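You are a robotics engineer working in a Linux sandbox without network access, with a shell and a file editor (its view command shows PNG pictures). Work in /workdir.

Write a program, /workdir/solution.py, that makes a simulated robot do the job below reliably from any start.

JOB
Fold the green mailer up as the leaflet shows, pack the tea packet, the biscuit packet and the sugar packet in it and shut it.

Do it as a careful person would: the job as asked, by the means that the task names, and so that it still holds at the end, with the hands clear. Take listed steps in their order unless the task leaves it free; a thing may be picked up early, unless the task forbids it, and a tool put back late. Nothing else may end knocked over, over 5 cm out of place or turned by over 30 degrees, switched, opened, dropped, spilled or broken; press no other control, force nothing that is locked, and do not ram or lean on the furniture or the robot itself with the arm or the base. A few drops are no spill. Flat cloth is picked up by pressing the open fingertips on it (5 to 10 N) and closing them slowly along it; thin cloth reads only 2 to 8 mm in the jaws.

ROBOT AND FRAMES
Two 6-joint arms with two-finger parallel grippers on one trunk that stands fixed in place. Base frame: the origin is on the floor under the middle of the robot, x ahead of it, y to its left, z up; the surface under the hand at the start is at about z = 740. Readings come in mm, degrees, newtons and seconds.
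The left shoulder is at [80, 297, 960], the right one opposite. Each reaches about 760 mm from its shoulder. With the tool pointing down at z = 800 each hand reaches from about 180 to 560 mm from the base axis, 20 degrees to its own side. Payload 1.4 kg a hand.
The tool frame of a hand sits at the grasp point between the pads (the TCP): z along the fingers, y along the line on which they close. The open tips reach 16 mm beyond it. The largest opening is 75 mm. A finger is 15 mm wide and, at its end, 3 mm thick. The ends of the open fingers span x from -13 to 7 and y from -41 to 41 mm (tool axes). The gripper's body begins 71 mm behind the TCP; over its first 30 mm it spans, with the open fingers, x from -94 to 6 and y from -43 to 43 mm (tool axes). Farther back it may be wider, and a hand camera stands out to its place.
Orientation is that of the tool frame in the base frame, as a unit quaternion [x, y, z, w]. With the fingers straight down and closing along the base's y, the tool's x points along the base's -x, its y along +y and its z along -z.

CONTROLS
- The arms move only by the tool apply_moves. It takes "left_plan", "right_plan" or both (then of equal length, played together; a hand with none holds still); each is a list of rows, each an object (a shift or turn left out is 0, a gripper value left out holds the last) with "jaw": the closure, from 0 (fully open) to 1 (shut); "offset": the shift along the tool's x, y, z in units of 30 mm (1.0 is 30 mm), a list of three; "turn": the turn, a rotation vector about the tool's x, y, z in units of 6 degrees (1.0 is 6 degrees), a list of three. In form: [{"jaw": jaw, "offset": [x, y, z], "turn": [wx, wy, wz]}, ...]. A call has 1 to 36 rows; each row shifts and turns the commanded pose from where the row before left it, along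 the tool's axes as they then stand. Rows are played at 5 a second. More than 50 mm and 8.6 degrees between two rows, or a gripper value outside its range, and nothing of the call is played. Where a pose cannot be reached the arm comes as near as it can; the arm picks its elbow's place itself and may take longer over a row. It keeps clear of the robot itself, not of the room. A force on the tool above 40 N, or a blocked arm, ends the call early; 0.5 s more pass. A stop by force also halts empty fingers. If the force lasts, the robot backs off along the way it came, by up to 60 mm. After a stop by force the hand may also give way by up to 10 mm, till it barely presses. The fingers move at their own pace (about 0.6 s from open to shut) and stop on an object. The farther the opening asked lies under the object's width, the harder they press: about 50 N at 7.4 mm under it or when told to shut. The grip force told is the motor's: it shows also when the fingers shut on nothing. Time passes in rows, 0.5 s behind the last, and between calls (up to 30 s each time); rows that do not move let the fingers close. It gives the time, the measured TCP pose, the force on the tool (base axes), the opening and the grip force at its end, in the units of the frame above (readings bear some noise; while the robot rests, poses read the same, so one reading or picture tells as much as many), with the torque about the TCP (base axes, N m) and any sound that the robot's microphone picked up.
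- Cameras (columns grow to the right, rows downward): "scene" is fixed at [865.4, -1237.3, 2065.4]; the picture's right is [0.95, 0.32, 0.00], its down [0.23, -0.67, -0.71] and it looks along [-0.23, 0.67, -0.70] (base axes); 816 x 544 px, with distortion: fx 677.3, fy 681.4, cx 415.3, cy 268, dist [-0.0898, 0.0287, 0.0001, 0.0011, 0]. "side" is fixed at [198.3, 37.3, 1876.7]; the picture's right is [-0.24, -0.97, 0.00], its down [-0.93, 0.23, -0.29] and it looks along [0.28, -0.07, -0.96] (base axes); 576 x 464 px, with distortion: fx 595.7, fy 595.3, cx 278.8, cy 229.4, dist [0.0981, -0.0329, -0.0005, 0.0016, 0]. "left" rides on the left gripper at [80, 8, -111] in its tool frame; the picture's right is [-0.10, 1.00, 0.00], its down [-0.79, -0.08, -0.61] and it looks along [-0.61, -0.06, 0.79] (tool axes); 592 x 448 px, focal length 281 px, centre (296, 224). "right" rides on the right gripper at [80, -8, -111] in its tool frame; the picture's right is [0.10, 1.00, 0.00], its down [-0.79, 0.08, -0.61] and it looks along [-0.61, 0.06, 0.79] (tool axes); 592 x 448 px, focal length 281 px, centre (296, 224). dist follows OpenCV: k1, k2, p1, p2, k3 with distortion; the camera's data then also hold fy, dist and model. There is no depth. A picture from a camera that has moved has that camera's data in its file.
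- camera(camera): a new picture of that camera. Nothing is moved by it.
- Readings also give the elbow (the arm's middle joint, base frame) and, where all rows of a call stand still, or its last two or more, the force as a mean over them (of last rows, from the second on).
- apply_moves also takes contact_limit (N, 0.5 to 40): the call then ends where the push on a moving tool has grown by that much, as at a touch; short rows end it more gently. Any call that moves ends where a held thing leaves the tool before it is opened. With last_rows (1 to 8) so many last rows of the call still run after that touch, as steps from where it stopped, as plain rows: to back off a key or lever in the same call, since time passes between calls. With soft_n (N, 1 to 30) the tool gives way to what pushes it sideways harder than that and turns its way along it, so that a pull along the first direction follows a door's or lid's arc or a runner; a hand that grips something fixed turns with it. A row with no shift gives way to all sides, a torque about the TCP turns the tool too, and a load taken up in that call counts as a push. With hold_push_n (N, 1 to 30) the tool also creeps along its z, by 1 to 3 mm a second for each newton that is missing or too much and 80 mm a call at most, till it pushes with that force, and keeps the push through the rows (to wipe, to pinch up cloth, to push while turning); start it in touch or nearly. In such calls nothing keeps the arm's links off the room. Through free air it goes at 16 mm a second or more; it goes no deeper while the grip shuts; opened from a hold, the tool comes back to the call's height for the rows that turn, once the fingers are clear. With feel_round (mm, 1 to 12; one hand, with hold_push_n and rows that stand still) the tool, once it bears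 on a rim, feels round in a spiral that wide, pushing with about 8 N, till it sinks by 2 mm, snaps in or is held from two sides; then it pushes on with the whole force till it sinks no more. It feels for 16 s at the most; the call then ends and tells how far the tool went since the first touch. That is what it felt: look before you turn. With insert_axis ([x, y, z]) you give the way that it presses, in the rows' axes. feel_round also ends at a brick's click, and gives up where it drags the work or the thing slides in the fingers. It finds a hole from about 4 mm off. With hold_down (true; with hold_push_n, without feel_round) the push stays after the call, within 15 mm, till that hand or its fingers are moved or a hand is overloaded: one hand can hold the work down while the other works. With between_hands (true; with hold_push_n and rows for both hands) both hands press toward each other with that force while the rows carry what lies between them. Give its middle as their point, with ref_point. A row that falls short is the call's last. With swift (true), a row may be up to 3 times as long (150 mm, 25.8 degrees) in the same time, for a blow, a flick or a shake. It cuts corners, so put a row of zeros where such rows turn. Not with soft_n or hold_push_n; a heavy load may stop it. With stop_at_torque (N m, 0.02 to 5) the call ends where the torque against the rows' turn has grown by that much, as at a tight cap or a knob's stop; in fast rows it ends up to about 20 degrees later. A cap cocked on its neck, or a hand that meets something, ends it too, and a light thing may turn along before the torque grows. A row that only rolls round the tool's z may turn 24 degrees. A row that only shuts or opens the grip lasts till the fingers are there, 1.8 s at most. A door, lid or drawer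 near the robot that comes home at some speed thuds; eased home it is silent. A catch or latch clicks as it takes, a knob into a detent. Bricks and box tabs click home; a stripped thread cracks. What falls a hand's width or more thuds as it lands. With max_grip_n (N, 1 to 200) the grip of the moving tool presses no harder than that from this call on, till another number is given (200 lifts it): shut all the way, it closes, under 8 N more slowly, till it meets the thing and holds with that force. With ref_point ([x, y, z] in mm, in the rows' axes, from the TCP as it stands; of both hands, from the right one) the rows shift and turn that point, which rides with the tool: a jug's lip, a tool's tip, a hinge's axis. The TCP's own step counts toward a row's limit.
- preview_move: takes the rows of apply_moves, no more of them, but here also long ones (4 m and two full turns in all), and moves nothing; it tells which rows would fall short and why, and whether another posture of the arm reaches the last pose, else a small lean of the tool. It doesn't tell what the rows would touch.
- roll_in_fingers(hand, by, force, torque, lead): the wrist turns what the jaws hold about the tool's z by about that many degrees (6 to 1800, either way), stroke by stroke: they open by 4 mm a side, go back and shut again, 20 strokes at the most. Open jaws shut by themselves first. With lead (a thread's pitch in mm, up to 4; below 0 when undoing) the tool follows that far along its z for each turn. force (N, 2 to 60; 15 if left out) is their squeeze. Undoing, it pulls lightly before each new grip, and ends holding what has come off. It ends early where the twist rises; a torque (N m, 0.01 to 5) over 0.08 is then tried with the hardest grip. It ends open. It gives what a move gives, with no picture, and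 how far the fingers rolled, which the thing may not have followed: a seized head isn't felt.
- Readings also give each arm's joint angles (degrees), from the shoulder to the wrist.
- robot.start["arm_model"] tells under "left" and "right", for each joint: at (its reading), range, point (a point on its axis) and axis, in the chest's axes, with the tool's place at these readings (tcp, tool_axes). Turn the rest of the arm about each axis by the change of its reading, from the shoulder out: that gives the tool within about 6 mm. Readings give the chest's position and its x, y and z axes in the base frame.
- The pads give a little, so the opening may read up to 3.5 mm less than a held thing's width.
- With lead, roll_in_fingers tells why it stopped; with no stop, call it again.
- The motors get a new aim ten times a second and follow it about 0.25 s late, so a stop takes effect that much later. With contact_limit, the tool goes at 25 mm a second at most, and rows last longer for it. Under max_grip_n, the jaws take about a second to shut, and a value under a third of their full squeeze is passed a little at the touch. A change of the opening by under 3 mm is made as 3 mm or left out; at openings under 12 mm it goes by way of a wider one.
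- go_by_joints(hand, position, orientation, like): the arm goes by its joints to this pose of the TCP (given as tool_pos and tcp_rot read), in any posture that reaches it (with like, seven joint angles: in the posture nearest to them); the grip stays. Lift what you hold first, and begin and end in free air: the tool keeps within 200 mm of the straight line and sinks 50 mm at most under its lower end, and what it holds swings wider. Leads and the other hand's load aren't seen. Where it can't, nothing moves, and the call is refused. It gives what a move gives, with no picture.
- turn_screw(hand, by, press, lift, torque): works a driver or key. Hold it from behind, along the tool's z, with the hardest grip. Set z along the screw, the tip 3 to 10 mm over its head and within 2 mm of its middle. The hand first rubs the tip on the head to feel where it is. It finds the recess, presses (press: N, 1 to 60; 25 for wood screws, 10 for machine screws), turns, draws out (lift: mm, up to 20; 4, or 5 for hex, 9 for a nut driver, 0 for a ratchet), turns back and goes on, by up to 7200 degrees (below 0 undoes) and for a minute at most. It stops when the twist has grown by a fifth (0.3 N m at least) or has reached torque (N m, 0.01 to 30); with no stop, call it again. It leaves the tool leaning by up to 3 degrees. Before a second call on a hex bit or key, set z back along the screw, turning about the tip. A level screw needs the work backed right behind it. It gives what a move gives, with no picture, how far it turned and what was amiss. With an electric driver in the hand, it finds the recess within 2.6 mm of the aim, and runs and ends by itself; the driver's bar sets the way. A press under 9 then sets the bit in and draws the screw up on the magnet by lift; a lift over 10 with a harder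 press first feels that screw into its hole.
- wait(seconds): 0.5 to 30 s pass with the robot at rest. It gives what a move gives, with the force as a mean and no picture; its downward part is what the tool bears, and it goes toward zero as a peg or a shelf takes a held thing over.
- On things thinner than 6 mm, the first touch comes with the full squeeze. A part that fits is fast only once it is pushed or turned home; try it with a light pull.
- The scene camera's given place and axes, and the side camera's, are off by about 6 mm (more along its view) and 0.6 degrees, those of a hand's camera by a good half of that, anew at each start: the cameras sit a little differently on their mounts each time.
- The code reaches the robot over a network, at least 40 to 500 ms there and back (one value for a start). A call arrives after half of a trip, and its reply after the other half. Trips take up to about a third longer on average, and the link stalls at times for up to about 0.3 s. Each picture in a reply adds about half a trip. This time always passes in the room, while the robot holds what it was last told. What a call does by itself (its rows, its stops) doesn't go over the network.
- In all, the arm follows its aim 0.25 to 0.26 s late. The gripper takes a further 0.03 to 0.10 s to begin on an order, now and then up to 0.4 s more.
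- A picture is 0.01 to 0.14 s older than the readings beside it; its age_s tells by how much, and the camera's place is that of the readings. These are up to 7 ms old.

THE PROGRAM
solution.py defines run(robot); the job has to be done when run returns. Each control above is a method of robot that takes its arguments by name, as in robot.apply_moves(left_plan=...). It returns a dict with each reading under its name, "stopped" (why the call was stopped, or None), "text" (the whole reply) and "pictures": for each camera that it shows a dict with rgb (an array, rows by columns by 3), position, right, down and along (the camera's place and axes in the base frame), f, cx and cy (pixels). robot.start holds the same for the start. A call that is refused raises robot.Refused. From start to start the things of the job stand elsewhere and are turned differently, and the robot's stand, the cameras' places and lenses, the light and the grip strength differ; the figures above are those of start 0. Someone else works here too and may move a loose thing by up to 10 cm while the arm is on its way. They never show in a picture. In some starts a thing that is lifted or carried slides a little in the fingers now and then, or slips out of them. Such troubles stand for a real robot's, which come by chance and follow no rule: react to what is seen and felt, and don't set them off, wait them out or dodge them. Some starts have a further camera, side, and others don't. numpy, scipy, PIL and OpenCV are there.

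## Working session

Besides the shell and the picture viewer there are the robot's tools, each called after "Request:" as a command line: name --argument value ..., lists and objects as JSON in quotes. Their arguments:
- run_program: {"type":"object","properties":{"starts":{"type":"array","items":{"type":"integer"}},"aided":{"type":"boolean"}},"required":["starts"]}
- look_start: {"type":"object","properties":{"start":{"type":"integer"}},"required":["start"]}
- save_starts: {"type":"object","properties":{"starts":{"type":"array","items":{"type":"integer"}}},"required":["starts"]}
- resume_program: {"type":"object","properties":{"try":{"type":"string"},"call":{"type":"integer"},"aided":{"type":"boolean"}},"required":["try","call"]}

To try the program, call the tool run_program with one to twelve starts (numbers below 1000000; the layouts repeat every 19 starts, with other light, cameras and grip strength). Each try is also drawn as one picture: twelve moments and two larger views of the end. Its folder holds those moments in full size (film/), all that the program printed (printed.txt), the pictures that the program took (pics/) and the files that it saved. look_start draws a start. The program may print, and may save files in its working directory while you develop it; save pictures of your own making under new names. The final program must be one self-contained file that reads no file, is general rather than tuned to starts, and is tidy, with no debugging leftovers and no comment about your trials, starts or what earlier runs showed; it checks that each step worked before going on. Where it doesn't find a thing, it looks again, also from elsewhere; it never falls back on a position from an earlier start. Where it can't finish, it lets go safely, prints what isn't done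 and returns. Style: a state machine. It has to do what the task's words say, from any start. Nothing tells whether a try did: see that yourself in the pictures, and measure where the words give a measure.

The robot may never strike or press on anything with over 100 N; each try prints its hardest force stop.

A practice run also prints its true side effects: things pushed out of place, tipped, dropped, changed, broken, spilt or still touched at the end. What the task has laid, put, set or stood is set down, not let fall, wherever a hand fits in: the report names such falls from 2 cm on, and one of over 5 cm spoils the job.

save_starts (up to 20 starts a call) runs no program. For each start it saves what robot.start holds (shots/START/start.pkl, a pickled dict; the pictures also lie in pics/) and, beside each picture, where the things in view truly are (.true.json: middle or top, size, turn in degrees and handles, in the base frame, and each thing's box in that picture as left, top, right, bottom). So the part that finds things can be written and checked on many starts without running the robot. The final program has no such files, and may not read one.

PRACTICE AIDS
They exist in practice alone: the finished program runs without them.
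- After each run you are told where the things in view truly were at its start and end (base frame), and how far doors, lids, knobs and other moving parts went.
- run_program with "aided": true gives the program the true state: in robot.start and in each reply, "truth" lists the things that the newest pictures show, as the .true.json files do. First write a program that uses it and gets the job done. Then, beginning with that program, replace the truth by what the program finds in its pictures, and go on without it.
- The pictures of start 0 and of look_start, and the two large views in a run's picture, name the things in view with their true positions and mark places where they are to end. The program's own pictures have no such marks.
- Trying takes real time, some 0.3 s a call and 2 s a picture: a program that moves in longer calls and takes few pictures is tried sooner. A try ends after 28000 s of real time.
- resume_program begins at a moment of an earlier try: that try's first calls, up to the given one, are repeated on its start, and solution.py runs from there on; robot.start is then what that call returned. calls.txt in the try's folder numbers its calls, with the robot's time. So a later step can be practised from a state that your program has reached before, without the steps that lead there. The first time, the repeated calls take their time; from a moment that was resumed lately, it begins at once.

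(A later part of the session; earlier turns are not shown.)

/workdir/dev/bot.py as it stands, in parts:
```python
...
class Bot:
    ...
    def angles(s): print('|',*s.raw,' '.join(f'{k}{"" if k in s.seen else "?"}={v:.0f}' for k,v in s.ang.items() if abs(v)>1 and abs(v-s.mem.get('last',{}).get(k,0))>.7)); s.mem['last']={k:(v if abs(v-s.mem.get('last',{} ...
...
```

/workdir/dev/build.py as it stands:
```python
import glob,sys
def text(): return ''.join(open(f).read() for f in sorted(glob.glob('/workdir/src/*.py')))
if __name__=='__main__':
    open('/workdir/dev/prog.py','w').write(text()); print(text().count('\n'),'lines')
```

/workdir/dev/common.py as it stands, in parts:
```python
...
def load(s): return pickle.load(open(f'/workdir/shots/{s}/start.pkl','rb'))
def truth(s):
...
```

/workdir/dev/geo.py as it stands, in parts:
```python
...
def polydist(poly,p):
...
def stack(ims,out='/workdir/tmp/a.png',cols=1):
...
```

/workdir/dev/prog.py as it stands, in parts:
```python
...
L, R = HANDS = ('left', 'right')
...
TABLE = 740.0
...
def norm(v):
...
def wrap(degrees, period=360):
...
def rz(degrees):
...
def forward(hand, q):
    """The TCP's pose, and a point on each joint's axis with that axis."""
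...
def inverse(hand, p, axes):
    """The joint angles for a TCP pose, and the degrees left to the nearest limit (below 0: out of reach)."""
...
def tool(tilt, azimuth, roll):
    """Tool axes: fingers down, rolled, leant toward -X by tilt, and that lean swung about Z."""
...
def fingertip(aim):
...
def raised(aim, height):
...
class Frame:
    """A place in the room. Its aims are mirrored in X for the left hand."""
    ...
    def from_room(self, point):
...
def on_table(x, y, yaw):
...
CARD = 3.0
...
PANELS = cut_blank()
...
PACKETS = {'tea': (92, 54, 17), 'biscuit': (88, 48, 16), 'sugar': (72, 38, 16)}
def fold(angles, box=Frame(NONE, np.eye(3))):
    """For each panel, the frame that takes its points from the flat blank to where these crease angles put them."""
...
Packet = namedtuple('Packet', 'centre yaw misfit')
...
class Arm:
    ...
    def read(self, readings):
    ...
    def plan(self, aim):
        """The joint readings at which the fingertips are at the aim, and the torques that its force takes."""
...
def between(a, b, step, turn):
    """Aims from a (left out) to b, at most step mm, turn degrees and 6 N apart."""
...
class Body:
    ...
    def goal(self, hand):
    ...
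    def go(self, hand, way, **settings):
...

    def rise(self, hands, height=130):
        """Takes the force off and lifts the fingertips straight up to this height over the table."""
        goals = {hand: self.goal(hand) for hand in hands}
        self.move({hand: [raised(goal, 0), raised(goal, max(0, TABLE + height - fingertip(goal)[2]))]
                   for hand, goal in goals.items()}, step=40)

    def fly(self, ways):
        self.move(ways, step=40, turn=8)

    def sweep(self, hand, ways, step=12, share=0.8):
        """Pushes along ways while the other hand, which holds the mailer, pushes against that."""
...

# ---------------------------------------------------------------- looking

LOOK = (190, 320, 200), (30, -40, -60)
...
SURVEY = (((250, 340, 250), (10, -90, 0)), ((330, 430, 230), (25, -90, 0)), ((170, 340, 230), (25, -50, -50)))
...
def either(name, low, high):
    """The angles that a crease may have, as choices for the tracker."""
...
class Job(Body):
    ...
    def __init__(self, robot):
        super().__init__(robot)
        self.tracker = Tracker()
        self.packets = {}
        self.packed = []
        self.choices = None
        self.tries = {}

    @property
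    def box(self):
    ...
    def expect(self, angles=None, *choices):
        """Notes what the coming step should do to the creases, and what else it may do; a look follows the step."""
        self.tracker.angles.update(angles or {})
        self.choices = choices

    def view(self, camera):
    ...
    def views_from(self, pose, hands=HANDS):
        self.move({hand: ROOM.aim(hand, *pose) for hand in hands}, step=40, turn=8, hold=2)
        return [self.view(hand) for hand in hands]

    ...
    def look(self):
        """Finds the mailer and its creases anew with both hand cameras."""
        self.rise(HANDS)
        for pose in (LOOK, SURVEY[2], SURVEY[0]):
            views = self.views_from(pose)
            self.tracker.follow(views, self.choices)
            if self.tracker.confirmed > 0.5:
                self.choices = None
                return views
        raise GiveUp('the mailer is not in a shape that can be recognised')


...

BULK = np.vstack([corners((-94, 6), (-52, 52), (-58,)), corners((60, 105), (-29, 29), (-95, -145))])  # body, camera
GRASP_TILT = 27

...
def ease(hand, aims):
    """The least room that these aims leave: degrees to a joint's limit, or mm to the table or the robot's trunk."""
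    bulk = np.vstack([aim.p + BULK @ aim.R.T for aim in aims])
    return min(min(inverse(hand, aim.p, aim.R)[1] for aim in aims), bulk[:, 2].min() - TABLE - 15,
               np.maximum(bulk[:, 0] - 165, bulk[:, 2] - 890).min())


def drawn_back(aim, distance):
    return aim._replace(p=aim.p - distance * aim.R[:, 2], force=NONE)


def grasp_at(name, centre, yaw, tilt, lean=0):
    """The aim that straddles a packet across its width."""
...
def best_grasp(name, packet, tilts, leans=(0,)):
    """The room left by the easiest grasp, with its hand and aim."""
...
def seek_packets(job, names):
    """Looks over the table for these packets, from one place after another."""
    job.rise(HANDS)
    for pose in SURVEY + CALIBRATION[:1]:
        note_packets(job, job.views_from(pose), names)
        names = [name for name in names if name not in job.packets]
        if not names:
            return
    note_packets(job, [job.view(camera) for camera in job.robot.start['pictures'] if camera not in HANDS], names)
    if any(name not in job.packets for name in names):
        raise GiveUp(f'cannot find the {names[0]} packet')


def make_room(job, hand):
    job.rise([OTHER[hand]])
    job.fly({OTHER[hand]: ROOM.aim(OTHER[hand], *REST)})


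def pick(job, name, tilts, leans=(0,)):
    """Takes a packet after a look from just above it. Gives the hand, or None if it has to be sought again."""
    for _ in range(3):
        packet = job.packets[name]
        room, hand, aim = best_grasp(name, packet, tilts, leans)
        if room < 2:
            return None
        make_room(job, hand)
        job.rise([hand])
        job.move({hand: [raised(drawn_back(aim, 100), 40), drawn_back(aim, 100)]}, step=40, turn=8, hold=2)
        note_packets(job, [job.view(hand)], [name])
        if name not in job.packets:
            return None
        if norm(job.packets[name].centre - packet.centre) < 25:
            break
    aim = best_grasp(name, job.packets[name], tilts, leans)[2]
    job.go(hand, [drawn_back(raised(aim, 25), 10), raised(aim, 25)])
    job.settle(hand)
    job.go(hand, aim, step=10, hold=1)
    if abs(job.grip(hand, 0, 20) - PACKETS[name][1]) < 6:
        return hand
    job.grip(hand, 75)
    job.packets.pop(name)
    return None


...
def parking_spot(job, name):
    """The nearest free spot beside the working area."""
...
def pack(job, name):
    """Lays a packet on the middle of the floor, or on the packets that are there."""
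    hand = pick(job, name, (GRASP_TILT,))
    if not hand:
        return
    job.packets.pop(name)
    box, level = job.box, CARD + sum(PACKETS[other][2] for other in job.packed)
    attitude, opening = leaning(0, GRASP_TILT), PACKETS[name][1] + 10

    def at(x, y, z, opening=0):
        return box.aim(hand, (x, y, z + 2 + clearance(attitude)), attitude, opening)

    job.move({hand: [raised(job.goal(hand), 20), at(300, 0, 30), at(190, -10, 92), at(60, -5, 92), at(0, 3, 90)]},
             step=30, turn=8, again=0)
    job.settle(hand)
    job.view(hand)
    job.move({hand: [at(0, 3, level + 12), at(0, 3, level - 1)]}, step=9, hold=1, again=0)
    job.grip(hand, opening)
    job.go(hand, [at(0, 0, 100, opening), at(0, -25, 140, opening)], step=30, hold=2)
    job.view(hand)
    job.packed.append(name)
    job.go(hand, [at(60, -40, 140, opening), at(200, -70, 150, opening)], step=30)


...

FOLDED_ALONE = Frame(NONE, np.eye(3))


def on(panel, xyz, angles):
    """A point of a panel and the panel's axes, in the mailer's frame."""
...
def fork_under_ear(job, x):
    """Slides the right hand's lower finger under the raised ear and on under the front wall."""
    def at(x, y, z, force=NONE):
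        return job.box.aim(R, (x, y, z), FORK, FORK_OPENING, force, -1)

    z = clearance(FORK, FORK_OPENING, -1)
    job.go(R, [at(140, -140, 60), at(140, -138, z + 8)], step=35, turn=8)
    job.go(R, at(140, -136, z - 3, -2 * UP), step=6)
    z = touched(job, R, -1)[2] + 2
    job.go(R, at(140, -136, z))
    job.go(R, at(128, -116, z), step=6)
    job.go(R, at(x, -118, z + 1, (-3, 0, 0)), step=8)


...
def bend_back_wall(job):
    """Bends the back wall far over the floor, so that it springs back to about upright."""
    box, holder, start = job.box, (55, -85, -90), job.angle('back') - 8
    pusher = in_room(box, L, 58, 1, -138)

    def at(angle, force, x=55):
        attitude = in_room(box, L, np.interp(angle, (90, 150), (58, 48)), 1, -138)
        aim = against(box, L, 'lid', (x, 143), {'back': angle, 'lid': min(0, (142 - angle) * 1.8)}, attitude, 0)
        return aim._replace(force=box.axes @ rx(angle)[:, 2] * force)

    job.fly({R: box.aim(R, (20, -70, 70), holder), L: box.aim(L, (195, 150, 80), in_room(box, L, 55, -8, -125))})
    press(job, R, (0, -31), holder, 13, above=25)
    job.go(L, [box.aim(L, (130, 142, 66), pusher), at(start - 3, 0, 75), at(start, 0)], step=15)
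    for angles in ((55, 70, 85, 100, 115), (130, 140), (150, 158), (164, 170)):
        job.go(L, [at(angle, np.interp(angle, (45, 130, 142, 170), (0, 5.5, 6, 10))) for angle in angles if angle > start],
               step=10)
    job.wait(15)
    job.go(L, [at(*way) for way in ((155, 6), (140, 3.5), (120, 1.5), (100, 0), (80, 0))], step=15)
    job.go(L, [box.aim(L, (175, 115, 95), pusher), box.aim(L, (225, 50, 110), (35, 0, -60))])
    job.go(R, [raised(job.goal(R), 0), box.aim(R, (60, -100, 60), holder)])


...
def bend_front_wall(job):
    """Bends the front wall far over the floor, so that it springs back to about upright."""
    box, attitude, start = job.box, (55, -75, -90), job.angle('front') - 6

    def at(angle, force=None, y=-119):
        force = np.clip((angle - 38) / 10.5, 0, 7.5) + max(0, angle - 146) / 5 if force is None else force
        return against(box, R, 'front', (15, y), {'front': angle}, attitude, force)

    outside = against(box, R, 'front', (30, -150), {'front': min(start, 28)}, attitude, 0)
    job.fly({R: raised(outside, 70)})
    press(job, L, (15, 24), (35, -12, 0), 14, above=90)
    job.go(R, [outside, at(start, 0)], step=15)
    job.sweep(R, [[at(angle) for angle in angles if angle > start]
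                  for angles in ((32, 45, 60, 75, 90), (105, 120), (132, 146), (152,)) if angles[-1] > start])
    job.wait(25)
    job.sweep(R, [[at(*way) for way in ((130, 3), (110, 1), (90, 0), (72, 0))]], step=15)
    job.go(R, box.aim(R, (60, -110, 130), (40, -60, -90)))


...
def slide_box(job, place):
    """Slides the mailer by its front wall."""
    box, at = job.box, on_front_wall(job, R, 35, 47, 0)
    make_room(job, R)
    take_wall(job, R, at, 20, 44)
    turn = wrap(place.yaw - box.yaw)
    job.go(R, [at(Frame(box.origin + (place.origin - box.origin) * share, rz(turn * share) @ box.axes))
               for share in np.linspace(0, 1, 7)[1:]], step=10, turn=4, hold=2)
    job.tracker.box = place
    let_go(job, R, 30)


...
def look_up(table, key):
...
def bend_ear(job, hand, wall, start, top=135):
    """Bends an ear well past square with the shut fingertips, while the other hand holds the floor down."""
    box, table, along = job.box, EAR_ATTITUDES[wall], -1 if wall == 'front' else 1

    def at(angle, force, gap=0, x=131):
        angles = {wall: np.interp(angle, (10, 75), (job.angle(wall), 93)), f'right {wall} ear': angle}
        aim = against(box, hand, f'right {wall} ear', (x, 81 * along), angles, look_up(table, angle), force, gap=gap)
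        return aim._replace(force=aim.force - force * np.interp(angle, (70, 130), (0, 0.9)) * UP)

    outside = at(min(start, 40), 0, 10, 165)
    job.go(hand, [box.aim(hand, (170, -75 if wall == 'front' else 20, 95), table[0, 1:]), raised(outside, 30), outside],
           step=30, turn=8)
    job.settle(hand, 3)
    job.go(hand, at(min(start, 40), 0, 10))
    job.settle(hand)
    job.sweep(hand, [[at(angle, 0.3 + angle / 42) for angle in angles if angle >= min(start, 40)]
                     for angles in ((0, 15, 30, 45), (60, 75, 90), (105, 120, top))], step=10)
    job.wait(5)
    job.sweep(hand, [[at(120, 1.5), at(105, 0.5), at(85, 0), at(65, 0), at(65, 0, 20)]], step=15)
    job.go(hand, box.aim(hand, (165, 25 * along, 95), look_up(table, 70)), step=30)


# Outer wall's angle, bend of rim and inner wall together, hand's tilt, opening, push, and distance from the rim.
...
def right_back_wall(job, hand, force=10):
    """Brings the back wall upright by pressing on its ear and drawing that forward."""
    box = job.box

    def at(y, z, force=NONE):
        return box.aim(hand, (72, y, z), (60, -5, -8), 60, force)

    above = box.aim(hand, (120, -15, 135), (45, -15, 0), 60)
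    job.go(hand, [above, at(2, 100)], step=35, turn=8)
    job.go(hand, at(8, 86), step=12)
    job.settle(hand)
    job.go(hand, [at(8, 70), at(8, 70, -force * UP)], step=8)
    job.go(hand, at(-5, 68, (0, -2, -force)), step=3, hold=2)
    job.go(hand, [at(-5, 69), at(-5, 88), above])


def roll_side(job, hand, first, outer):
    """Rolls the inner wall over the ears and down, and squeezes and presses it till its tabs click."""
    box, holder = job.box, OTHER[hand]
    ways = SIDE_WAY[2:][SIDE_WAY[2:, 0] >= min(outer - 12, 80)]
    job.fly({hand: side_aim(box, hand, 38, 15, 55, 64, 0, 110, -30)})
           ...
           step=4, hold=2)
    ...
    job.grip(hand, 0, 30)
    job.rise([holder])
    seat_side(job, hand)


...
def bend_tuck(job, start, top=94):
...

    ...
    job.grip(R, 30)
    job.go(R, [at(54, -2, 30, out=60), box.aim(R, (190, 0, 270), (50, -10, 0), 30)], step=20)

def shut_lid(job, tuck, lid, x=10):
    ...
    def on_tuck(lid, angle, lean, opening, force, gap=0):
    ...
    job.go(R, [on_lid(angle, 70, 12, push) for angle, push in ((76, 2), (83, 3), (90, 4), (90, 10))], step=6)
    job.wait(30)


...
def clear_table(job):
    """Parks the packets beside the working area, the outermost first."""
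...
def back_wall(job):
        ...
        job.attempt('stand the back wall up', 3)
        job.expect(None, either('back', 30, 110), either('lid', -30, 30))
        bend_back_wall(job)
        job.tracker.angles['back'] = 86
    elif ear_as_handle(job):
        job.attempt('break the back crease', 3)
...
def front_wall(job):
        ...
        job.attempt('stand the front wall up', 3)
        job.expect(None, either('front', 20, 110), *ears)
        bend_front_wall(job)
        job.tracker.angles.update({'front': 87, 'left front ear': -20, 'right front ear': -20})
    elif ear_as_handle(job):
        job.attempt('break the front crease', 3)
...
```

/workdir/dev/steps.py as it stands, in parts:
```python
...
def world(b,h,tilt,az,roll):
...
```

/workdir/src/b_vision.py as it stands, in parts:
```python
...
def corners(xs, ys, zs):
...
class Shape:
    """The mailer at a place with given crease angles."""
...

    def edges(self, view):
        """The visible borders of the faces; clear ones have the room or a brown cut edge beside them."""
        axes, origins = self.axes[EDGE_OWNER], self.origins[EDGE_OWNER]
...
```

```bash
cd /workdir; cat > dev/dry2.py <<'EOF'
import sys,inspect,numpy as np
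sys.path.insert(0,'/workdir/dev')
import build; open('/workdir/dev/prog.py','w').write(build.text())
import prog as P, geo, common
from prog import *
np.set_printoptions(precision=0,suppress=True,linewidth=200)
class Refused(Exception): pass
class Fake:
    Refused=Refused
    def __init__(s,start): s.start=start
def card(Pts,N,box,angles,lim):
    out={}
    for n,f in fold(angles,box).items():
        Lc=f.from_room(Pts); dz=np.abs(Lc[:,2]-CARD/2)-CARD/2; m=dz<lim
        if not m.any(): continue
        dp=geo.polydist(PANELS[n].outline,Lc[m,:2]); d=np.where((dp<0)|(dz[m]<0),np.maximum(dp,dz[m]),np.hypot(dp,dz[m])); k=d.argmin()
        if d[k]<lim: out[n]=(round(float(d[k])),str(N[m][k]))
    return out
def boxdist(Pts,c,yaw,size):
    q=np.abs((Pts-c)@rz(yaw))-np.array(size)/2
    return np.linalg.norm(np.maximum(q,0),axis=1)+np.minimum(q.max(1),0)
class Dry(Job):
    CARDS=True; VERB=False
    def __init__(s,n):
        super().__init__(Fake(common.load(n))); t=common.truth(n); s.t=t
        m=t['green mailer']; s.tracker.box=on_table(*m['centre'][:2],m['yaw'])
        s.true={k:Packet(np.array(t[k+' packet']['centre'],float),t[k+' packet']['yaw'],0) for k in PACKETS if k+' packet' in t}
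        s.things={k:v for k,v in t.items() if 'mailer' not in k and 'packet' not in k and 'size' in v and 'centre' in v}
        s.before=dict(s.tracker.angles); s.boxbefore=s.box; s.rows=0; s.calls=0; s.pics=0; s.waited=0; s.held=None
    def where(s):
        return ' < '.join(f'{f.function}:{f.lineno}' for f in inspect.stack()[2:6] if f.filename.endswith('prog.py') and f.function not in('go','advance','move'))
    def move(s,ways,step=25,turn=6,hold=0,again=1,**o):
        paths={}
        for h,way in ways.items():
            aims=[s.arm[h].goal]+([way] if isinstance(way,Aim) else way)
            paths[h]=[a for x,y in zip(aims,aims[1:]) for a in between(x,y,step,turn)]
        n=max(map(len,paths.values())); s.rows+=n+2+hold; s.calls+=1; warn={}
        def note(k,v,x=''):
            if k not in warn or v<warn[k][0]: warn[k]=(v,x)
        cb,ca={},{}
        for k in range(n):
            now={h:(paths[h][min(k,len(paths[h])-1)] if h in paths else s.arm[h].goal) for h in HANDS}
            W={}
            for h in HANDS:
                a=now[h]; W[h]=geo.world(h,(a.p,a.R),a.w)
                if h not in paths: continue
                q,m=inverse(h,a.p,a.R)
                if m<5: note('ik '+h,round(m),f'{k}/{n} {q}')
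                Pts,N=W[h]; d=np.maximum(Pts[:,0]-153,Pts[:,2]-870)
                if d.min()<10: note('board '+h,round(d.min()),f'{k}/{n} {N[d.argmin()]}')
                z=Pts[:,2]-TABLE; z[np.char.startswith(N,'f')&(N!='fore')]+=12
                if z.min()<8: note('table '+h,round(z.min()),f'{k}/{n} {N[z.argmin()]}')
                for nm,v in s.things.items():
                    d=boxdist(Pts,np.array(v['centre']),v['yaw'],v['size'])
                    if d.min()<20: note(nm+' '+h,round(d.min()),f'{k}/{n} {N[d.argmin()]}')
                for nm,v in s.true.items():
                    if nm==s.held or nm in s.packed: continue
                    d=boxdist(Pts,v.centre,v.yaw,PACKETS[nm])
                    if d.min()<6: note(nm+' '+h,round(d.min()),f'{k}/{n} {N[d.argmin()]}')
                if s.CARDS and step>=20 and not a.force.any() and (k>0 or n==1):
                    for store,ang,bx in ((cb,s.before,s.boxbefore),(ca,s.tracker.angles,s.box)):
                        for nm,v in card(Pts,N,bx,ang,7).items():
                            if (h,nm) not in store or v[0]<store[h,nm][0]: store[h,nm]=(*v,f'{k}/{n}')
            d,i=geo.cKDTree(W[L][0]).query(W[R][0],distance_upper_bound=45); j=d.argmin()
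            if np.isfinite(d[j]):
                a,b=W[L][1][i[j]],W[R][1][j]; fing=(a[0]=='f' and a!='fore') or (b[0]=='f' and b!='fore')
                if d[j]<(12 if fing else 40): note('hands',round(d[j]),f'{k}/{n} {a} {b}')
        f=lambda c:' '.join(f'{h[0]}:{nm}={v[0]},{v[1]},{v[2]}' for (h,nm),v in c.items())
        if warn or (cb and ca) or (s.VERB and (cb or ca)): print('  ',s.where(),'|',' '.join(f'{k}={v[0]}({v[1]})' for k,v in warn.items()),('| B '+f(cb)+' | A '+f(ca)) if (cb and ca) or s.VERB else '')
        for h,p in paths.items():
            a=s.arm[h]
            if s.held and h==s.holder:
                t=s.true[s.held]; Rm=p[-1].R@a.goal.R.T; s.true[s.held]=Packet(p[-1].p+Rm@(t.centre-a.goal.p),t.yaw+np.degrees(np.arctan2(Rm[1,0],Rm[0,0])),0)
            a.goal=a.sent=p[-1]; a.q=a.plan(a.goal)[0]; a.w=a.goal.w if not(s.held and h==s.holder) else PACKETS[s.held][1]
    def wait(s,t): s.waited+=t; s.calls+=1
    def settle(s,h,within=2): pass
    def grip(s,h,opening,force=200):
        s.go(h,s.goal(h)._replace(w=opening)); s.wait(.5); s.wait(.5); s.clicks=2
        if opening>20: s.held=None; return opening
        for nm,v in s.true.items():
            if nm not in s.packed and norm(fingertip(s.goal(h))-v.centre)<20: s.held=nm; s.holder=h; s.arm[h].w=PACKETS[nm][1]; return PACKETS[nm][1]
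        return 3
    def view(s,c): s.pics+=1; return None
    def calibrate(s,v): pass
    def look(s,*a,**k):
        s.rise(HANDS); s.views_from(LOOK); s.choices=None; s.before=dict(s.tracker.angles); s.boxbefore=s.box
def note(job,views,names):
    for n in names: job.packets[n]=job.true[n]
P.note_packets=note
_hook=P.hook
def hook(job,name,spot):
    t=job.true[name]; job.held=None; job.packed.append(name); _hook(job,name,spot); job.packed.remove(name)
    d=np.r_[spot-t.centre[:2],0]; job.true[name]=t._replace(centre=t.centre+d*min(1,100/norm(d))); print('   hooked',name,t.centre,'->',job.true[name].centre)
P.hook=hook
def run(n,first='clear_table',last=None,angles={},box=None,packed=False,verb=False):
    j=Dry(n); j.VERB=verb; j.tracker.angles.update(angles); j.before=dict(j.tracker.angles)
    if box: j.tracker.box=j.boxbefore=box; j.true={k:Packet(np.array(c,float),0,0) for k,c in zip(PACKETS,((400,450,748),(480,450,748),(420,-410,748)))}; j.views_from(LOOK)
    else:
        for p in SURVEY: j.views_from(p)
    note(j,None,PACKETS); st=getattr(P,first)
    while st and st.__name__!=last:
        if j.choices is not None: j.look()
        print(st.__name__,j.box.origin[:2],round(j.box.yaw)) if j.CARDS else 0
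        st=st(j)
    print('layout',n,'rows',j.rows,'calls',j.calls,'pics',j.pics,'wait',j.waited,'tries',j.tries,{k:(v.centre[:2],round(wrap(v.yaw,180))) for k,v in j.true.items()})
    return j
if __name__=='__main__': run(int(sys.argv[1]),last=(sys.argv[2:] or [None])[0])
EOF
time python3 dev/dry2.py 12 2>&1 | cut -c1-260
```

```text
clear_table [408.  50.] -90
   pick:999 < park:1058 | tea left=-8(0/1 f-0) 
clear_table [408.  50.] -90
   pick:999 < park:1058 | biscuit left=-8(0/1 f-0) 
clear_table [408.  50.] -90
   rise:826 < make_room:976 < pick:987 < park:1058 | ik left=5(1/2 [-18.  59.  37.  83.  90. -18.]) 
   pick:999 < park:1058 | sugar right=-8(0/1 f-0) 
clear_table [408.  50.] -90
place_blank [408.  50.] -90
   rise:826 |  | B l:left outer=-1,f+0,1/6 r:back=-1,f-0,1/6 | A l:back=5,f-0,1/6 l:left back ear=-1,f+0,1/6 r:floor=0,f+0,1/6 r:right outer=-1,f-0,1/6
place_blank [415.  50.] -47
calibrate [415.  50.] -47
back_wall [415.  50.] -47
   pry_ear:1172 < ear_as_handle:1608 < back_wall:1621 | hands=34(13/14 j5 body) 
   pry_ear:1174 < ear_as_handle:1608 < back_wall:1621 | hands=34(0/5 j5 body) 
   rise:826 |  | B l:front=0,f+0,3/8 | A l:front=0,f+0,3/8
back_wall [415.  50.] -47
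   break_back_crease:1219 < back_wall:1624 |  | B l:back=0,f+0,2/13 | A l:lid=-1,body,2/13 l:tuck=-1,l4,2/13 l:left wing=-1,body,2/13
back_wall [415.  50.] -47
   bend_back_wall:1237 < back_wall:1619 | table left=5(8/11 body) 
   bend_back_wall:1239 < back_wall:1619 | table left=2(1/2 body) 
   bend_back_wall:1243 < back_wall:1619 |  | B l:left wing=-1,f-1,1/16 | A l:left wing=-1,f-1,1/16
   bend_back_wall:1244 < back_wall:1619 |  | B r:floor=0,f-0,2/8 r:right front ear=1,body,2/8 | A r:floor=0,f-0,2/8 r:right front ear=1,body,2/8
back_wall [415.  50.] -47
front_wall [415.  50.] -47
   fly:830 < press:1125 < break_front_crease:1253 < front_wall:1641 |  | B l:tuck=-1,body,3/8 | A l:tuck=-1,body,3/8
   rise:826 |  | B l:floor=0,f-0,3/8 | A l:floor=0,f-0,3/8
   views_from:890 |  | B l:tuck=-1,body,2/8 | A l:tuck=-1,body,2/8
front_wall [415.  50.] -47
   fly:830 < press:1125 < bend_front_wall:1269 < front_wall:1636 |  | B l:tuck=-1,f+2,3/7 l:lid=2,body,5/7 l:left wing=7,body,5/7 | A l:tuck=-1,f+2,3/7 l:lid=2,body,5/7 l:left wing=7,body,5/7
   sweep:839 < bend_front_wall:1271 < front_wall:1636 | hands=31(3/4 body body) 
   sweep:839 < bend_front_wall:1271 < front_wall:1636 | hands=28(0/1 body body) 
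   sweep:839 < bend_front_wall:1274 < front_wall:1636 | hands=35(0/8 body body) 
   rise:826 |  | B l:floor=0,f-0,2/7 l:back=2,body,2/7 l:lid=-1,body,2/7 l:left wing=7,body,2/7 l:tuck=-1,body,4/7 | A l:floor=0,f-0,2/7 l:back=2,body,2/7 l:lid=-1,body,2/7 l:left wing=7,body,2/7 l:tuck=-1,body,4/7
   views_from:890 |  | B l:tuck=-1,body,1/7 | A l:tuck=-1,body,1/7
front_wall [415.  50.] -47
square_up [415.  50.] -47
   take_wall:1292 < slide_box:1306 |  | B r:front=-1,f+0,0/1 | A r:front=-1,f+0,0/1
square_up [400.  10.] -90
ears [400.  10.] -90
   bend_ear:1333 < ears:1670 | ik right=3(3/5 [  9.  17. 172. -47.  65.  93.]) 
   rise:826 |  | B l:floor=0,f-0,3/8 l:lid=-1,j5,3/8 l:tuck=-1,j5,3/8 | A l:floor=0,f-0,3/8 l:lid=-1,j5,3/8 l:tuck=-1,j5,3/8
ears [400.  10.] -90
   bend_ear:1333 < ears:1670 | ik left=4(3/5 [  2.  16. 171. -43.  61.  87.]) 
   rise:826 |  | B r:floor=0,f-0,3/8 r:lid=0,j5,3/8 r:tuck=-1,j5,3/8 | A r:floor=0,f-0,3/8 r:lid=0,j5,3/8 r:tuck=-1,j5,3/8
ears [400.  10.] -90
side_walls [400.  10.] -90
   take_wall:1292 < hold_for_side:1373 |  | B r:front=-1,f+0,0/1 | A r:front=-1,f+0,0/1
   let_go:1297 < raise_side:1396 < side_walls:1695 |  | B r:front=-1,f+0,2/3 | A r:front=-1,f+0,2/3
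side_walls [400.  10.] -90
   take_wall:1292 < hold_for_side:1373 |  | B r:front=-1,f+0,0/1 | A r:front=-1,f+0,0/1
   roll_side:1428 < side_walls:1704 |  | B r:front=-1,f+0,2/3 | A r:front=-1,f+0,2/3
   rise:826 < roll_side:1432 < side_walls:1704 | hands=29(3/4 j5 body) 
   seat_side:1441 < roll_side:1433 | hands=29(0/1 j5 body) 
   seat_side:1443 < roll_side:1433 < side_walls:1704 | hands=28(5/7 j5 body) 
   seat_side:1443 < roll_side:1433 < side_walls:1704 | hands=28(3/5 j5 body) 
   seat_side:1446 < roll_side:1433 | hands=29(0/1 j5 body) 
   seat_side:1447 < roll_side:1433 < side_walls:1704 | hands=29(0/6 j5 body) | B l:left outer=-1,f+0,5/6 l:left front ear=4,f+1,5/6 l:left back ear=4,f+0,5/6 | A l:left outer=5,body,5/6 l:left rim=4,body,5/6 l:left inner=5,body,5/6
   rise:826 < seat_side:1448 < roll_side:1433 < side_walls:1704 | hands=29(0/4 j5 body) 
side_walls [400.  10.] -90
   take_wall:1292 < hold_for_side:1373 |  | B l:tuck=7,j5,0/1 l:left outer=-1,f+0,0/1 l:left rim=-1,f+0,0/1 l:left inner=-1,f-0,0/1 l:left front ear=-1,f+0,0/1 l:left back ear=3,f-0,0/1 | A l:tuck=7,j5,0/1 l:left outer=-1,f+0,0/1 l:left rim=-1,f+0,0/1 l:left i
   let_go:1297 < raise_side:1396 < side_walls:1695 |  | B l:tuck=7,j5,1/2 l:left outer=-1,f+0,1/2 l:left rim=-1,f+0,1/2 l:left inner=-1,f-0,1/2 l:left front ear=-1,f+0,1/2 l:left back ear=3,f-0,1/2 | A l:tuck=7,j5,1/2 l:left outer=-1,f+0,1/2 l:left rim=-1,f+0,
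   let_go:1298 < raise_side:1396 |  | B l:tuck=7,j5,0/1 | A l:tuck=7,j5,0/1
side_walls [400.  10.] -90
   take_wall:1292 < hold_for_side:1373 |  | B l:tuck=7,j5,0/1 l:left outer=-1,f+0,0/1 l:left rim=-1,f+0,0/1 l:left inner=-1,f-0,0/1 l:left front ear=-1,f+0,0/1 l:left back ear=3,f-0,0/1 | A l:tuck=7,j5,0/1 l:left outer=-1,f+0,0/1 l:left rim=-1,f+0,0/1 l:left i
   sweep:839 < roll_side:1425 < side_walls:1704 | hands=32(3/4 j5 j5) 
   roll_side:1426 < side_walls:1704 | hands=34(0/3 j5 j5) 
   roll_side:1428 < side_walls:1704 | hands=35(0/2 j5 j5) | B l:tuck=7,j5,1/2 l:left outer=-1,f+0,1/2 l:left rim=-1,f+0,1/2 l:left inner=-1,f-0,1/2 l:left front ear=-1,f+0,1/2 l:left back ear=3,f-0,1/2 | A l:tuck=7,j5,1/2 l:left outer=-1,f+0,1/2 l:left rim=-1,
   roll_side:1429 < side_walls:1704 | hands=35(0/1 j5 j5) | B l:tuck=7,j5,0/1 | A l:tuck=7,j5,0/1
   roll_side:1431 < side_walls:1704 | hands=35(0/1 j5 j5) 
   rise:826 < roll_side:1432 < side_walls:1704 | hands=35(0/4 j5 j5) 
   seat_side:1447 < roll_side:1433 < side_walls:1704 |  | B r:right outer=-1,f-0,5/6 r:right front ear=4,f-1,5/6 r:right back ear=4,f-0,5/6 | A r:right outer=5,body,5/6 r:right rim=4,body,5/6 r:right inner=5,body,5/6
   rise:826 < seat_side:1448 < roll_side:1433 < side_walls:1704 | hands=33(3/4 j5 j5) 
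   rise:826 | hands=33(0/2 j5 j5) 
side_walls [400.  10.] -90
fill_box [400.  10.] -90
   pick:999 < pack:1074 | tea left=-8(0/1 f-0) 
   pack:1089 < fill_box:1720 |  | B l:floor=1,f-0,0/1 | A l:floor=1,f-0,0/1
fill_box [400.  10.] -90
   pick:999 < pack:1074 | biscuit left=-8(0/1 f-0) 
fill_box [400.  10.] -90
   pick:999 < pack:1074 | sugar right=-8(0/1 f-0) 
fill_box [400.  10.] -90
wings [400.  10.] -90
   take_wall:1292 < bend_wing:1472 |  | B l:front=-1,f+0,0/1 | A l:front=-1,f+0,0/1
   let_go:1297 < bend_wing:1481 < wings:1732 |  | B l:front=-1,f+0,2/3 | A l:front=-1,f+0,2/3
wings [400.  10.] -90
   take_wall:1292 < bend_wing:1472 |  | B r:front=-1,f+0,0/1 | A r:front=-1,f+0,0/1
   let_go:1297 < bend_wing:1481 < wings:1732 |  | B r:front=-1,f+0,2/3 | A r:front=-1,f+0,2/3
wings [400.  10.] -90
tuck [400.  10.] -90
tuck [400.  10.] -90
lid [400.  10.] -90
lid [400.  10.] -90
layout 12 rows 2823 calls 429 pics 73 wait 168.0 tries {'put the tea packet aside': 1, 'put the biscuit packet aside': 1, 'put the sugar packet aside': 1, 'move the blank into place': 1, 'lift a corner of the blank': 1, 'break the back crease': 1, 'stand the b
real	0m48.497s
user	0m48.466s
sys	0m0.132s
```

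```bash
cd /workdir; python3 - <<'EOF'
import re
def sub(f,a,b,n=1):
    t=open(f).read(); assert t.count(a)>=1,(f,a); 
    if n==1: assert t.count(a)==1,(f,a,t.count(a))
    open(f,'w').write(t.replace(a,b))
B,C,D,E,F=[f'src/{x}.py' for x in ('b_vision','c_motion','d_packets','e_folding','f_machine')]
sub(B,'''    def edges(self, view):
''','''    def distance(self, points):
        """How far each point is from the nearest card."""
        local = (points - self.origins[:, None]) @ self.axes
        off_plane = np.abs(local[..., 2] - CARD / 2)
        local[..., 2] = 1
        return np.hypot(off_plane, (PANEL_SIDES @ local.transpose(0, 2, 1)).max(1).clip(0)).min(0) - CARD / 2

    def edges(self, view):
''')
sub(C,'''    def rise(self, hands, height=130):
        """Takes the force off and lifts the fingertips straight up to this height over the table."""
        goals = {hand: self.goal(hand) for hand in hands}
        self.move({hand: [raised(goal, 0), raised(goal, max(0, TABLE + height - fingertip(goal)[2]))]
                   for hand, goal in goals.items()}, step=40)

    def fly(self, ways):
        self.move(ways, step=40, turn=8)

''','''    def rise(self, hand, height):
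        """Takes the force off and lifts the fingertips straight up to this height over the table."""
        goal = self.goal(hand)
        self.go(hand, [raised(goal, 0), raised(goal, max(0, TABLE + height - fingertip(goal)[2]))], step=30)

''')
sub(C,'''# ---------------------------------------------------------------- looking
''','''# ---------------------------------------------------------------- finding a way through free air

# Balls (x, y, z, radius) in the tool frame that cover a finger of the shut hand, and the hand's body and camera.
FINGER_BALLS = np.array([(1, 1, 12, 5), (-6, 3, -4, 10), (-14, 6, -22, 16), (-10, 10, -45, 17), (-42, 10, -47, 17),
                         (-76, 10, -54, 17)], float)
BODY_BALLS = np.array([(x, y, -80, 27) for x in (-72, -44, -16) for y in (-23, 23)] +
                      [(-44, 0, -125, 31), (-44, 0, -165, 31), (86, 0, -120, 33), (35, 0, -132, 18)], float)
TRUNK_FRONT, TRUNK_TOP, BERTH = 153, 870, 22


def balls(hand, aim):
    """The centres and radii of balls that cover the hand and forearm, and the degrees left to a joint's limit."""
    q, margin = inverse(hand, aim.p, aim.R)
    chain = forward(hand, q)
    elbow, bend, centre = chain.pivots[2:5]
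    finger = FINGER_BALLS + [0, aim.w / 2, 0, 0]
    held = np.vstack([finger, finger * [1, -1, 1, 1], BODY_BALLS])
    arm = np.vstack([np.linspace(elbow, bend, 6)[2:], centre + np.outer((0, 35, 70), SIDE[hand] * chain.axes[4])])
    return np.vstack([aim.p + held[:, :3] @ aim.R.T, arm]), np.r_[held[:, 3], 30, 30, 30, 45, 36, 36, 36], margin


def drawn_back(aim, distance):
    return aim._replace(p=aim.p - distance * aim.R[:, 2], force=NONE)


def route(hand, start, goal, shape, others):
    """Aims that lead from start to goal round the mailer, the trunk and the other hand's places."""
    rivals = [balls(OTHER[hand], aim)[:2] for aim in others]

    def length(a, b):
        return norm(b.p - a.p)

    def cost(a, b):
        total = length(a, b)
        for aim in between(a, b, 14, 10) if a is not b else ():
            centres, radii, margin = balls(hand, aim)
            gaps = [shape.distance(centres), centres[:, 2] - TABLE - 8,
                    np.maximum(centres[:, 0] - TRUNK_FRONT, centres[:, 2] - TRUNK_TOP) + 10]
            gaps += [(norm(centres[:, None] - places) - sizes).min(1) - 15 for places, sizes in rivals]
            total += ((BERTH - np.r_[(gaps - radii).min(1), 3 * margin]).clip(0) ** 3).sum() / BERTH
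        return total

    def stops(aim):
        shifts = [(0, 0, 60), (0, 0, 120), (-60, 0, 60), (-90, 0, 130), (0, 100, 10), (-40, 100, 70), (0, 160, 90)]
        return ([aim, drawn_back(aim, 70), raised(drawn_back(aim, 110), 40)] +
                [aim._replace(p=aim.p + np.array(shift) * [1, SIDE[hand], 1]) for shift in shifts])

    exits, entries = [(cost(start, a), a) for a in stops(start)], [(cost(b, goal), b) for b in stops(goal)]
    best, way = np.inf, None
    for ends, a, b in sorted(((out + back, a, b) for out, a in exits for back, b in entries),
                             key=lambda option: option[0] + length(*option[1:])):
        if ends + length(a, b) >= best:
            break
        total = ends + cost(a, b)
        if total < best:
            best, way = total, [a] * (a is not start) + [b] * (b is not goal) + [goal]
    return way


# ---------------------------------------------------------------- looking
''')
sub(C,'''        self.choices = None
        self.tries = {}
''','''        self.expected, self.choices = {}, None
        self.tries = {}
''')
sub(C,'''        self.tracker.angles.update(angles or {})
        self.choices = choices
''','''        self.expected, self.choices = angles or {}, choices

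    def fly(self, goals, **settings):
        """Takes the force off, and each hand through free air to its goal."""
        shape, ways = Shape(self.tracker.box or ROOM, self.tracker.angles), {}
        for hand, goal in goals.items():
            start, other = raised(self.goal(hand), 0), self.goal(OTHER[hand])
            ways[hand] = ([start] * bool(self.goal(hand).force.any()) +
                          route(hand, start, goal, shape, [goals.get(OTHER[hand], other)]))
        self.move(ways, step=40, turn=8, **settings)

    def make_room(self, hand):
        """Takes the other hand out of this hand's way."""
        self.fly({OTHER[hand]: ROOM.aim(OTHER[hand], *REST)})
''')
sub(C,'''        self.move({hand: ROOM.aim(hand, *pose) for hand in hands}, step=40, turn=8, hold=2)
''','''        self.fly({hand: ROOM.aim(hand, *pose) for hand in hands}, hold=2)
''')
sub(C,'''        self.rise(HANDS)
        for pose in (LOOK''','''        self.tracker.angles.update(self.expected)
        for pose in (LOOK''')
# packets
sub(D,'''def drawn_back(aim, distance):
    return aim._replace(p=aim.p - distance * aim.R[:, 2], force=NONE)


''','')
sub(D,'''def make_room(job, hand):
    job.rise([OTHER[hand]])
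    job.fly({OTHER[hand]: ROOM.aim(OTHER[hand], *REST)})


''','')
sub(D,'''    job.rise(HANDS)
''','')
sub(D,'''        make_room(job, hand)
        job.rise([hand])
        job.move({hand: [raised(drawn_back(aim, 100), 40), drawn_back(aim, 100)]}, step=40, turn=8, hold=2)
''','''        job.fly({hand: drawn_back(aim, 100), OTHER[hand]: ROOM.aim(OTHER[hand], *REST)}, hold=2)
''')
sub(D,'''    job.rise([hand])
    job.fly({hand: [raised(above, 50), above]})
''','''    job.fly({hand: above})
''')
sub(D,'''BULK = np.vstack([corners((-94, 6), (-52, 52), (-58,)), corners((60, 105), (-29, 29), (-95, -145))])  # body, camera
''','')
sub(D,'''    bulk = np.vstack([aim.p + BULK @ aim.R.T for aim in aims])
    return min(min(inverse(hand, aim.p, aim.R)[1] for aim in aims), bulk[:, 2].min() - TABLE - 15,
               np.maximum(bulk[:, 0] - 165, bulk[:, 2] - 890).min())
''','''    centres, radii = np.vstack([aim.p + BODY_BALLS[:, :3] @ aim.R.T for aim in aims]), np.tile(BODY_BALLS[:, 3], len(aims))
    gaps = np.minimum(centres[:, 2] - TABLE, np.maximum(centres[:, 0] - TRUNK_FRONT, centres[:, 2] - TRUNK_TOP))
    return min(min(inverse(hand, aim.p, aim.R)[1] for aim in aims), (gaps - radii).min() - 12)
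''')
sub(D,'''    job.go(hand, [at(60, -40, 140, opening), at(200, -70, 150, opening)], step=30)
''','')
# folding
sub(E,'''FOLDED_ALONE = Frame(NONE, np.eye(3))


''','')
sub(E,'''    job.go(R, [at(140, -140, 60), at(140, -138, z + 8)], step=35, turn=8)
''','''    job.fly({R: at(140, -140, 60)})
    job.go(R, at(140, -138, z + 8), step=35)
''')
sub(E,'''    job.go(L, [box.aim(L, (175, 115, 95), pusher), box.aim(L, (225, 50, 110), (35, 0, -60))])
    job.go(R, [raised(job.goal(R), 0), box.aim(R, (60, -100, 60), holder)])
''','''    job.go(L, [box.aim(L, (175, 115, 95), pusher), box.aim(L, (225, 50, 110), (35, 0, -60))])
''')
sub(E,'''    job.go(R, box.aim(R, (60, -110, 130), (40, -60, -90)))
''','')
sub(E,'''    job.rise([hand])


def slide_box''','''    job.rise(hand, 95)


def slide_box''')
sub(E,'''    make_room(job, R)
    take_wall''','''    job.make_room(R)
    take_wall''')
sub(E,'''    job.go(hand, [box.aim(hand, (170, -75 if wall == 'front' else 20, 95), table[0, 1:]), raised(outside, 30), outside],
           step=30, turn=8)
''','''    job.fly({hand: outside})
''')
sub(E,'''    job.go(hand, box.aim(hand, (165, 25 * along, 95), look_up(table, 70)), step=30)
''','''    job.go(hand, box.aim(hand, (165, 25 * along, 95), look_up(table, 70)), step=30)
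    job.tracker.angles[f'{hand} {wall} ear'] = 80
''')
sub(E,'''    job.go(hand, [above, at(2, 100)], step=35, turn=8)
''','''    job.fly({hand: at(2, 100)})
''')
sub(E,'''    above = box.aim(hand, (120, -15, 135), (45, -15, 0), 60)
''','')
sub(E,'''[at(-5, 69), at(-5, 88), above]''','''[at(-5, 69), at(-5, 92)]''')
sub(E,'''    job.rise([holder])
''','''    job.rise(holder, 95)
    job.make_room(hand)
''')
sub(E,'''    job.rise([hand])
''','''    job.rise(hand, 95)
''')
sub(E,'''    make_room(job, R)
    job.go(R, [box.aim(R, (200, 40, 200), rx(10) @ tool(tilt, 0, 0), 50), at(start, lid, 50, 20, 55)], step=35, turn=8)
''','''    job.make_room(R)
    job.fly({R: at(start, lid, 50, 20, 55)})
''')
sub(E,'''[at(54, -2, 30, out=60), box.aim(R, (190, 0, 270), (50, -10, 0), 30)], step=20)''','''at(54, -2, 30, out=60), step=20)''')
sub(E,'''    make_room(job, R)
    above = on_tuck(lid, tuck, 8, 72, 0, 20)
    beside = above._replace(p=above.p + box.axes @ [130, 0, 0])
    job.move({R: [beside, above]}, step=30, turn=8, max_grip_n=10)
''','''    job.make_room(R)
    above = on_tuck(lid, tuck, 8, 72, 0, 20)
    job.fly({R: above._replace(p=above.p + box.axes @ [110, 0, 0])})
    job.go(R, above, step=30, max_grip_n=10)
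''')
sub(E,'''    job.wait(30)''','''    job.wait(30)
    job.rise(R, 150)''')
sub(F,'''        job.expect(None, either('back', 30, 110), either('lid', -30, 30))
        bend_back_wall(job)
        job.tracker.angles['back'] = 86
''','''        job.expect({'back': 86}, either('back', 30, 110), either('lid', -30, 30))
        bend_back_wall(job)
''')
sub(F,'''        job.expect(None, either('front', 20, 110), *ears)
        bend_front_wall(job)
        job.tracker.angles.update({'front': 87, 'left front ear': -20, 'right front ear': -20})
''','''        job.expect({'front': 87, 'left front ear': -20, 'right front ear': -20}, either('front', 20, 110), *ears)
        bend_front_wall(job)
''')
sub(F,'''    job.rise(HANDS)
''','')
sub('dev/dry2.py','''s.rise(HANDS); s.views_from(LOOK)''','''s.tracker.angles.update(s.expected); s.before=dict(s.tracker.angles); s.boxbefore=s.box; s.views_from(LOOK)''')
sub('dev/dry2.py','''if warn or (cb and ca) or''','''if warn or cb or''')
sub('dev/dry2.py','''('| B '+f(cb)+' | A '+f(ca)) if (cb and ca) or s.VERB else \'\'''','''('| '+f(cb)) if cb else \'\'''')
sub('dev/dry2.py','''s.CARDS and step>=20 and not a.force.any() and (k>0 or n==1)''','''s.CARDS and step>=30 and not a.force.any() and k>0''')
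sub('dev/dry2.py',''',(ca,s.tracker.angles,s.box))''',''',)''')
sub('dev/dry2.py','''((cb,s.before,s.boxbefore)''','''((cb,s.tracker.angles,s.box)''')
sub('dev/dry2.py','''if nm==s.held or nm in s.packed: continue''','''if nm==s.held or nm in s.packed or 'grip' in inspect.stack()[2].function: continue''')
sub('dev/dry2.py','''warn={}''','''warn={}; ingrip='grip' in inspect.stack()[2].function''')
sub('dev/dry2.py','''or 'grip' in inspect.stack()[2].function: continue''','''or ingrip: continue''')
EOF
time python3 dev/dry2.py 12 2>&1 | cut -c1-220
```

```text
clear_table [408.  50.] -90
clear_table [408.  50.] -90
clear_table [408.  50.] -90
clear_table [408.  50.] -90
clear_table [408.  50.] -90
clear_table [408.  50.] -90
clear_table [408.  50.] -90
Traceback (most recent call last):
  File "/workdir/dev/dry2.py", line 107, in <module>
    if __name__=='__main__': run(int(sys.argv[1]),last=(sys.argv[2:] or [None])[0])
                             ~~~^^^^^^^^^^^^^^^^^^^^^^^^^^^^^^^^^^^^^^^^^^^^^^^^^^^
  File "/workdir/dev/dry2.py", line 104, in run
    st=st(j)
  File "/workdir/dev/prog.py", line 1632, in clear_table
    job.attempt(f'put the {name} packet aside', 6)
    ~~~~~~~~~~~^^^^^^^^^^^^^^^^^^^^^^^^^^^^^^^^^^^
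  File "/workdir/dev/prog.py", line 940, in attempt
    raise GiveUp(f'could not {what}')
prog.GiveUp: could not put the tea packet aside
real	0m5.276s
user	0m5.286s
sys	0m0.108s
```

```bash
cd /workdir; cat > tmp/t.py <<'EOF'
import sys; sys.path.insert(0,'/workdir/dev')
from dry2 import *
j=Dry(12); note(j,None,PACKETS)
print(j.packets)
for k in range(2):
    clear_table(j); print(j.packets['tea'],j.true['tea'], best_grasp('tea',j.true['tea'],(27,))[:2], parking_spot(j,'tea'))
for x in (330,370,410,450,490):
    print(x,[round(best_grasp('tea',Packet(np.array([x,y,748.]),0,0),(27,))[0]) for y in (450,490,530,-410,-450)])
EOF
python3 tmp/t.py
```

```text
{'tea': Packet(centre=array([303., 476., 748.]), yaw=45.0, misfit=0), 'biscuit': Packet(centre=array([433., 354., 748.]), yaw=-27.0, misfit=0), 'sugar': Packet(centre=array([ 297., -202.,  748.]), yaw=-116.0, misfit=0)}
Packet(centre=array([370., 450., 748.]), yaw=np.float64(-3.0258332164616432e-15), misfit=0) Packet(centre=array([370., 450., 748.]), yaw=np.float64(-3.0258332164616432e-15), misfit=0) (np.float64(0.685294979160858), 'left') [370. 450.]
Packet(centre=array([370., 450., 748.]), yaw=np.float64(-3.0258332164616432e-15), misfit=0) Packet(centre=array([370., 450., 748.]), yaw=np.float64(-3.0258332164616432e-15), misfit=0) (np.float64(0.685294979160858), 'left') [370. 450.]
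330 [-5, -5, -5, -5, -5]
370 [1, 1, 1, 1, 1]
410 [29, 29, 29, 29, 29]
450 [42, 42, 42, 42, 42]
490 [42, 42, 42, 42, 42]
```

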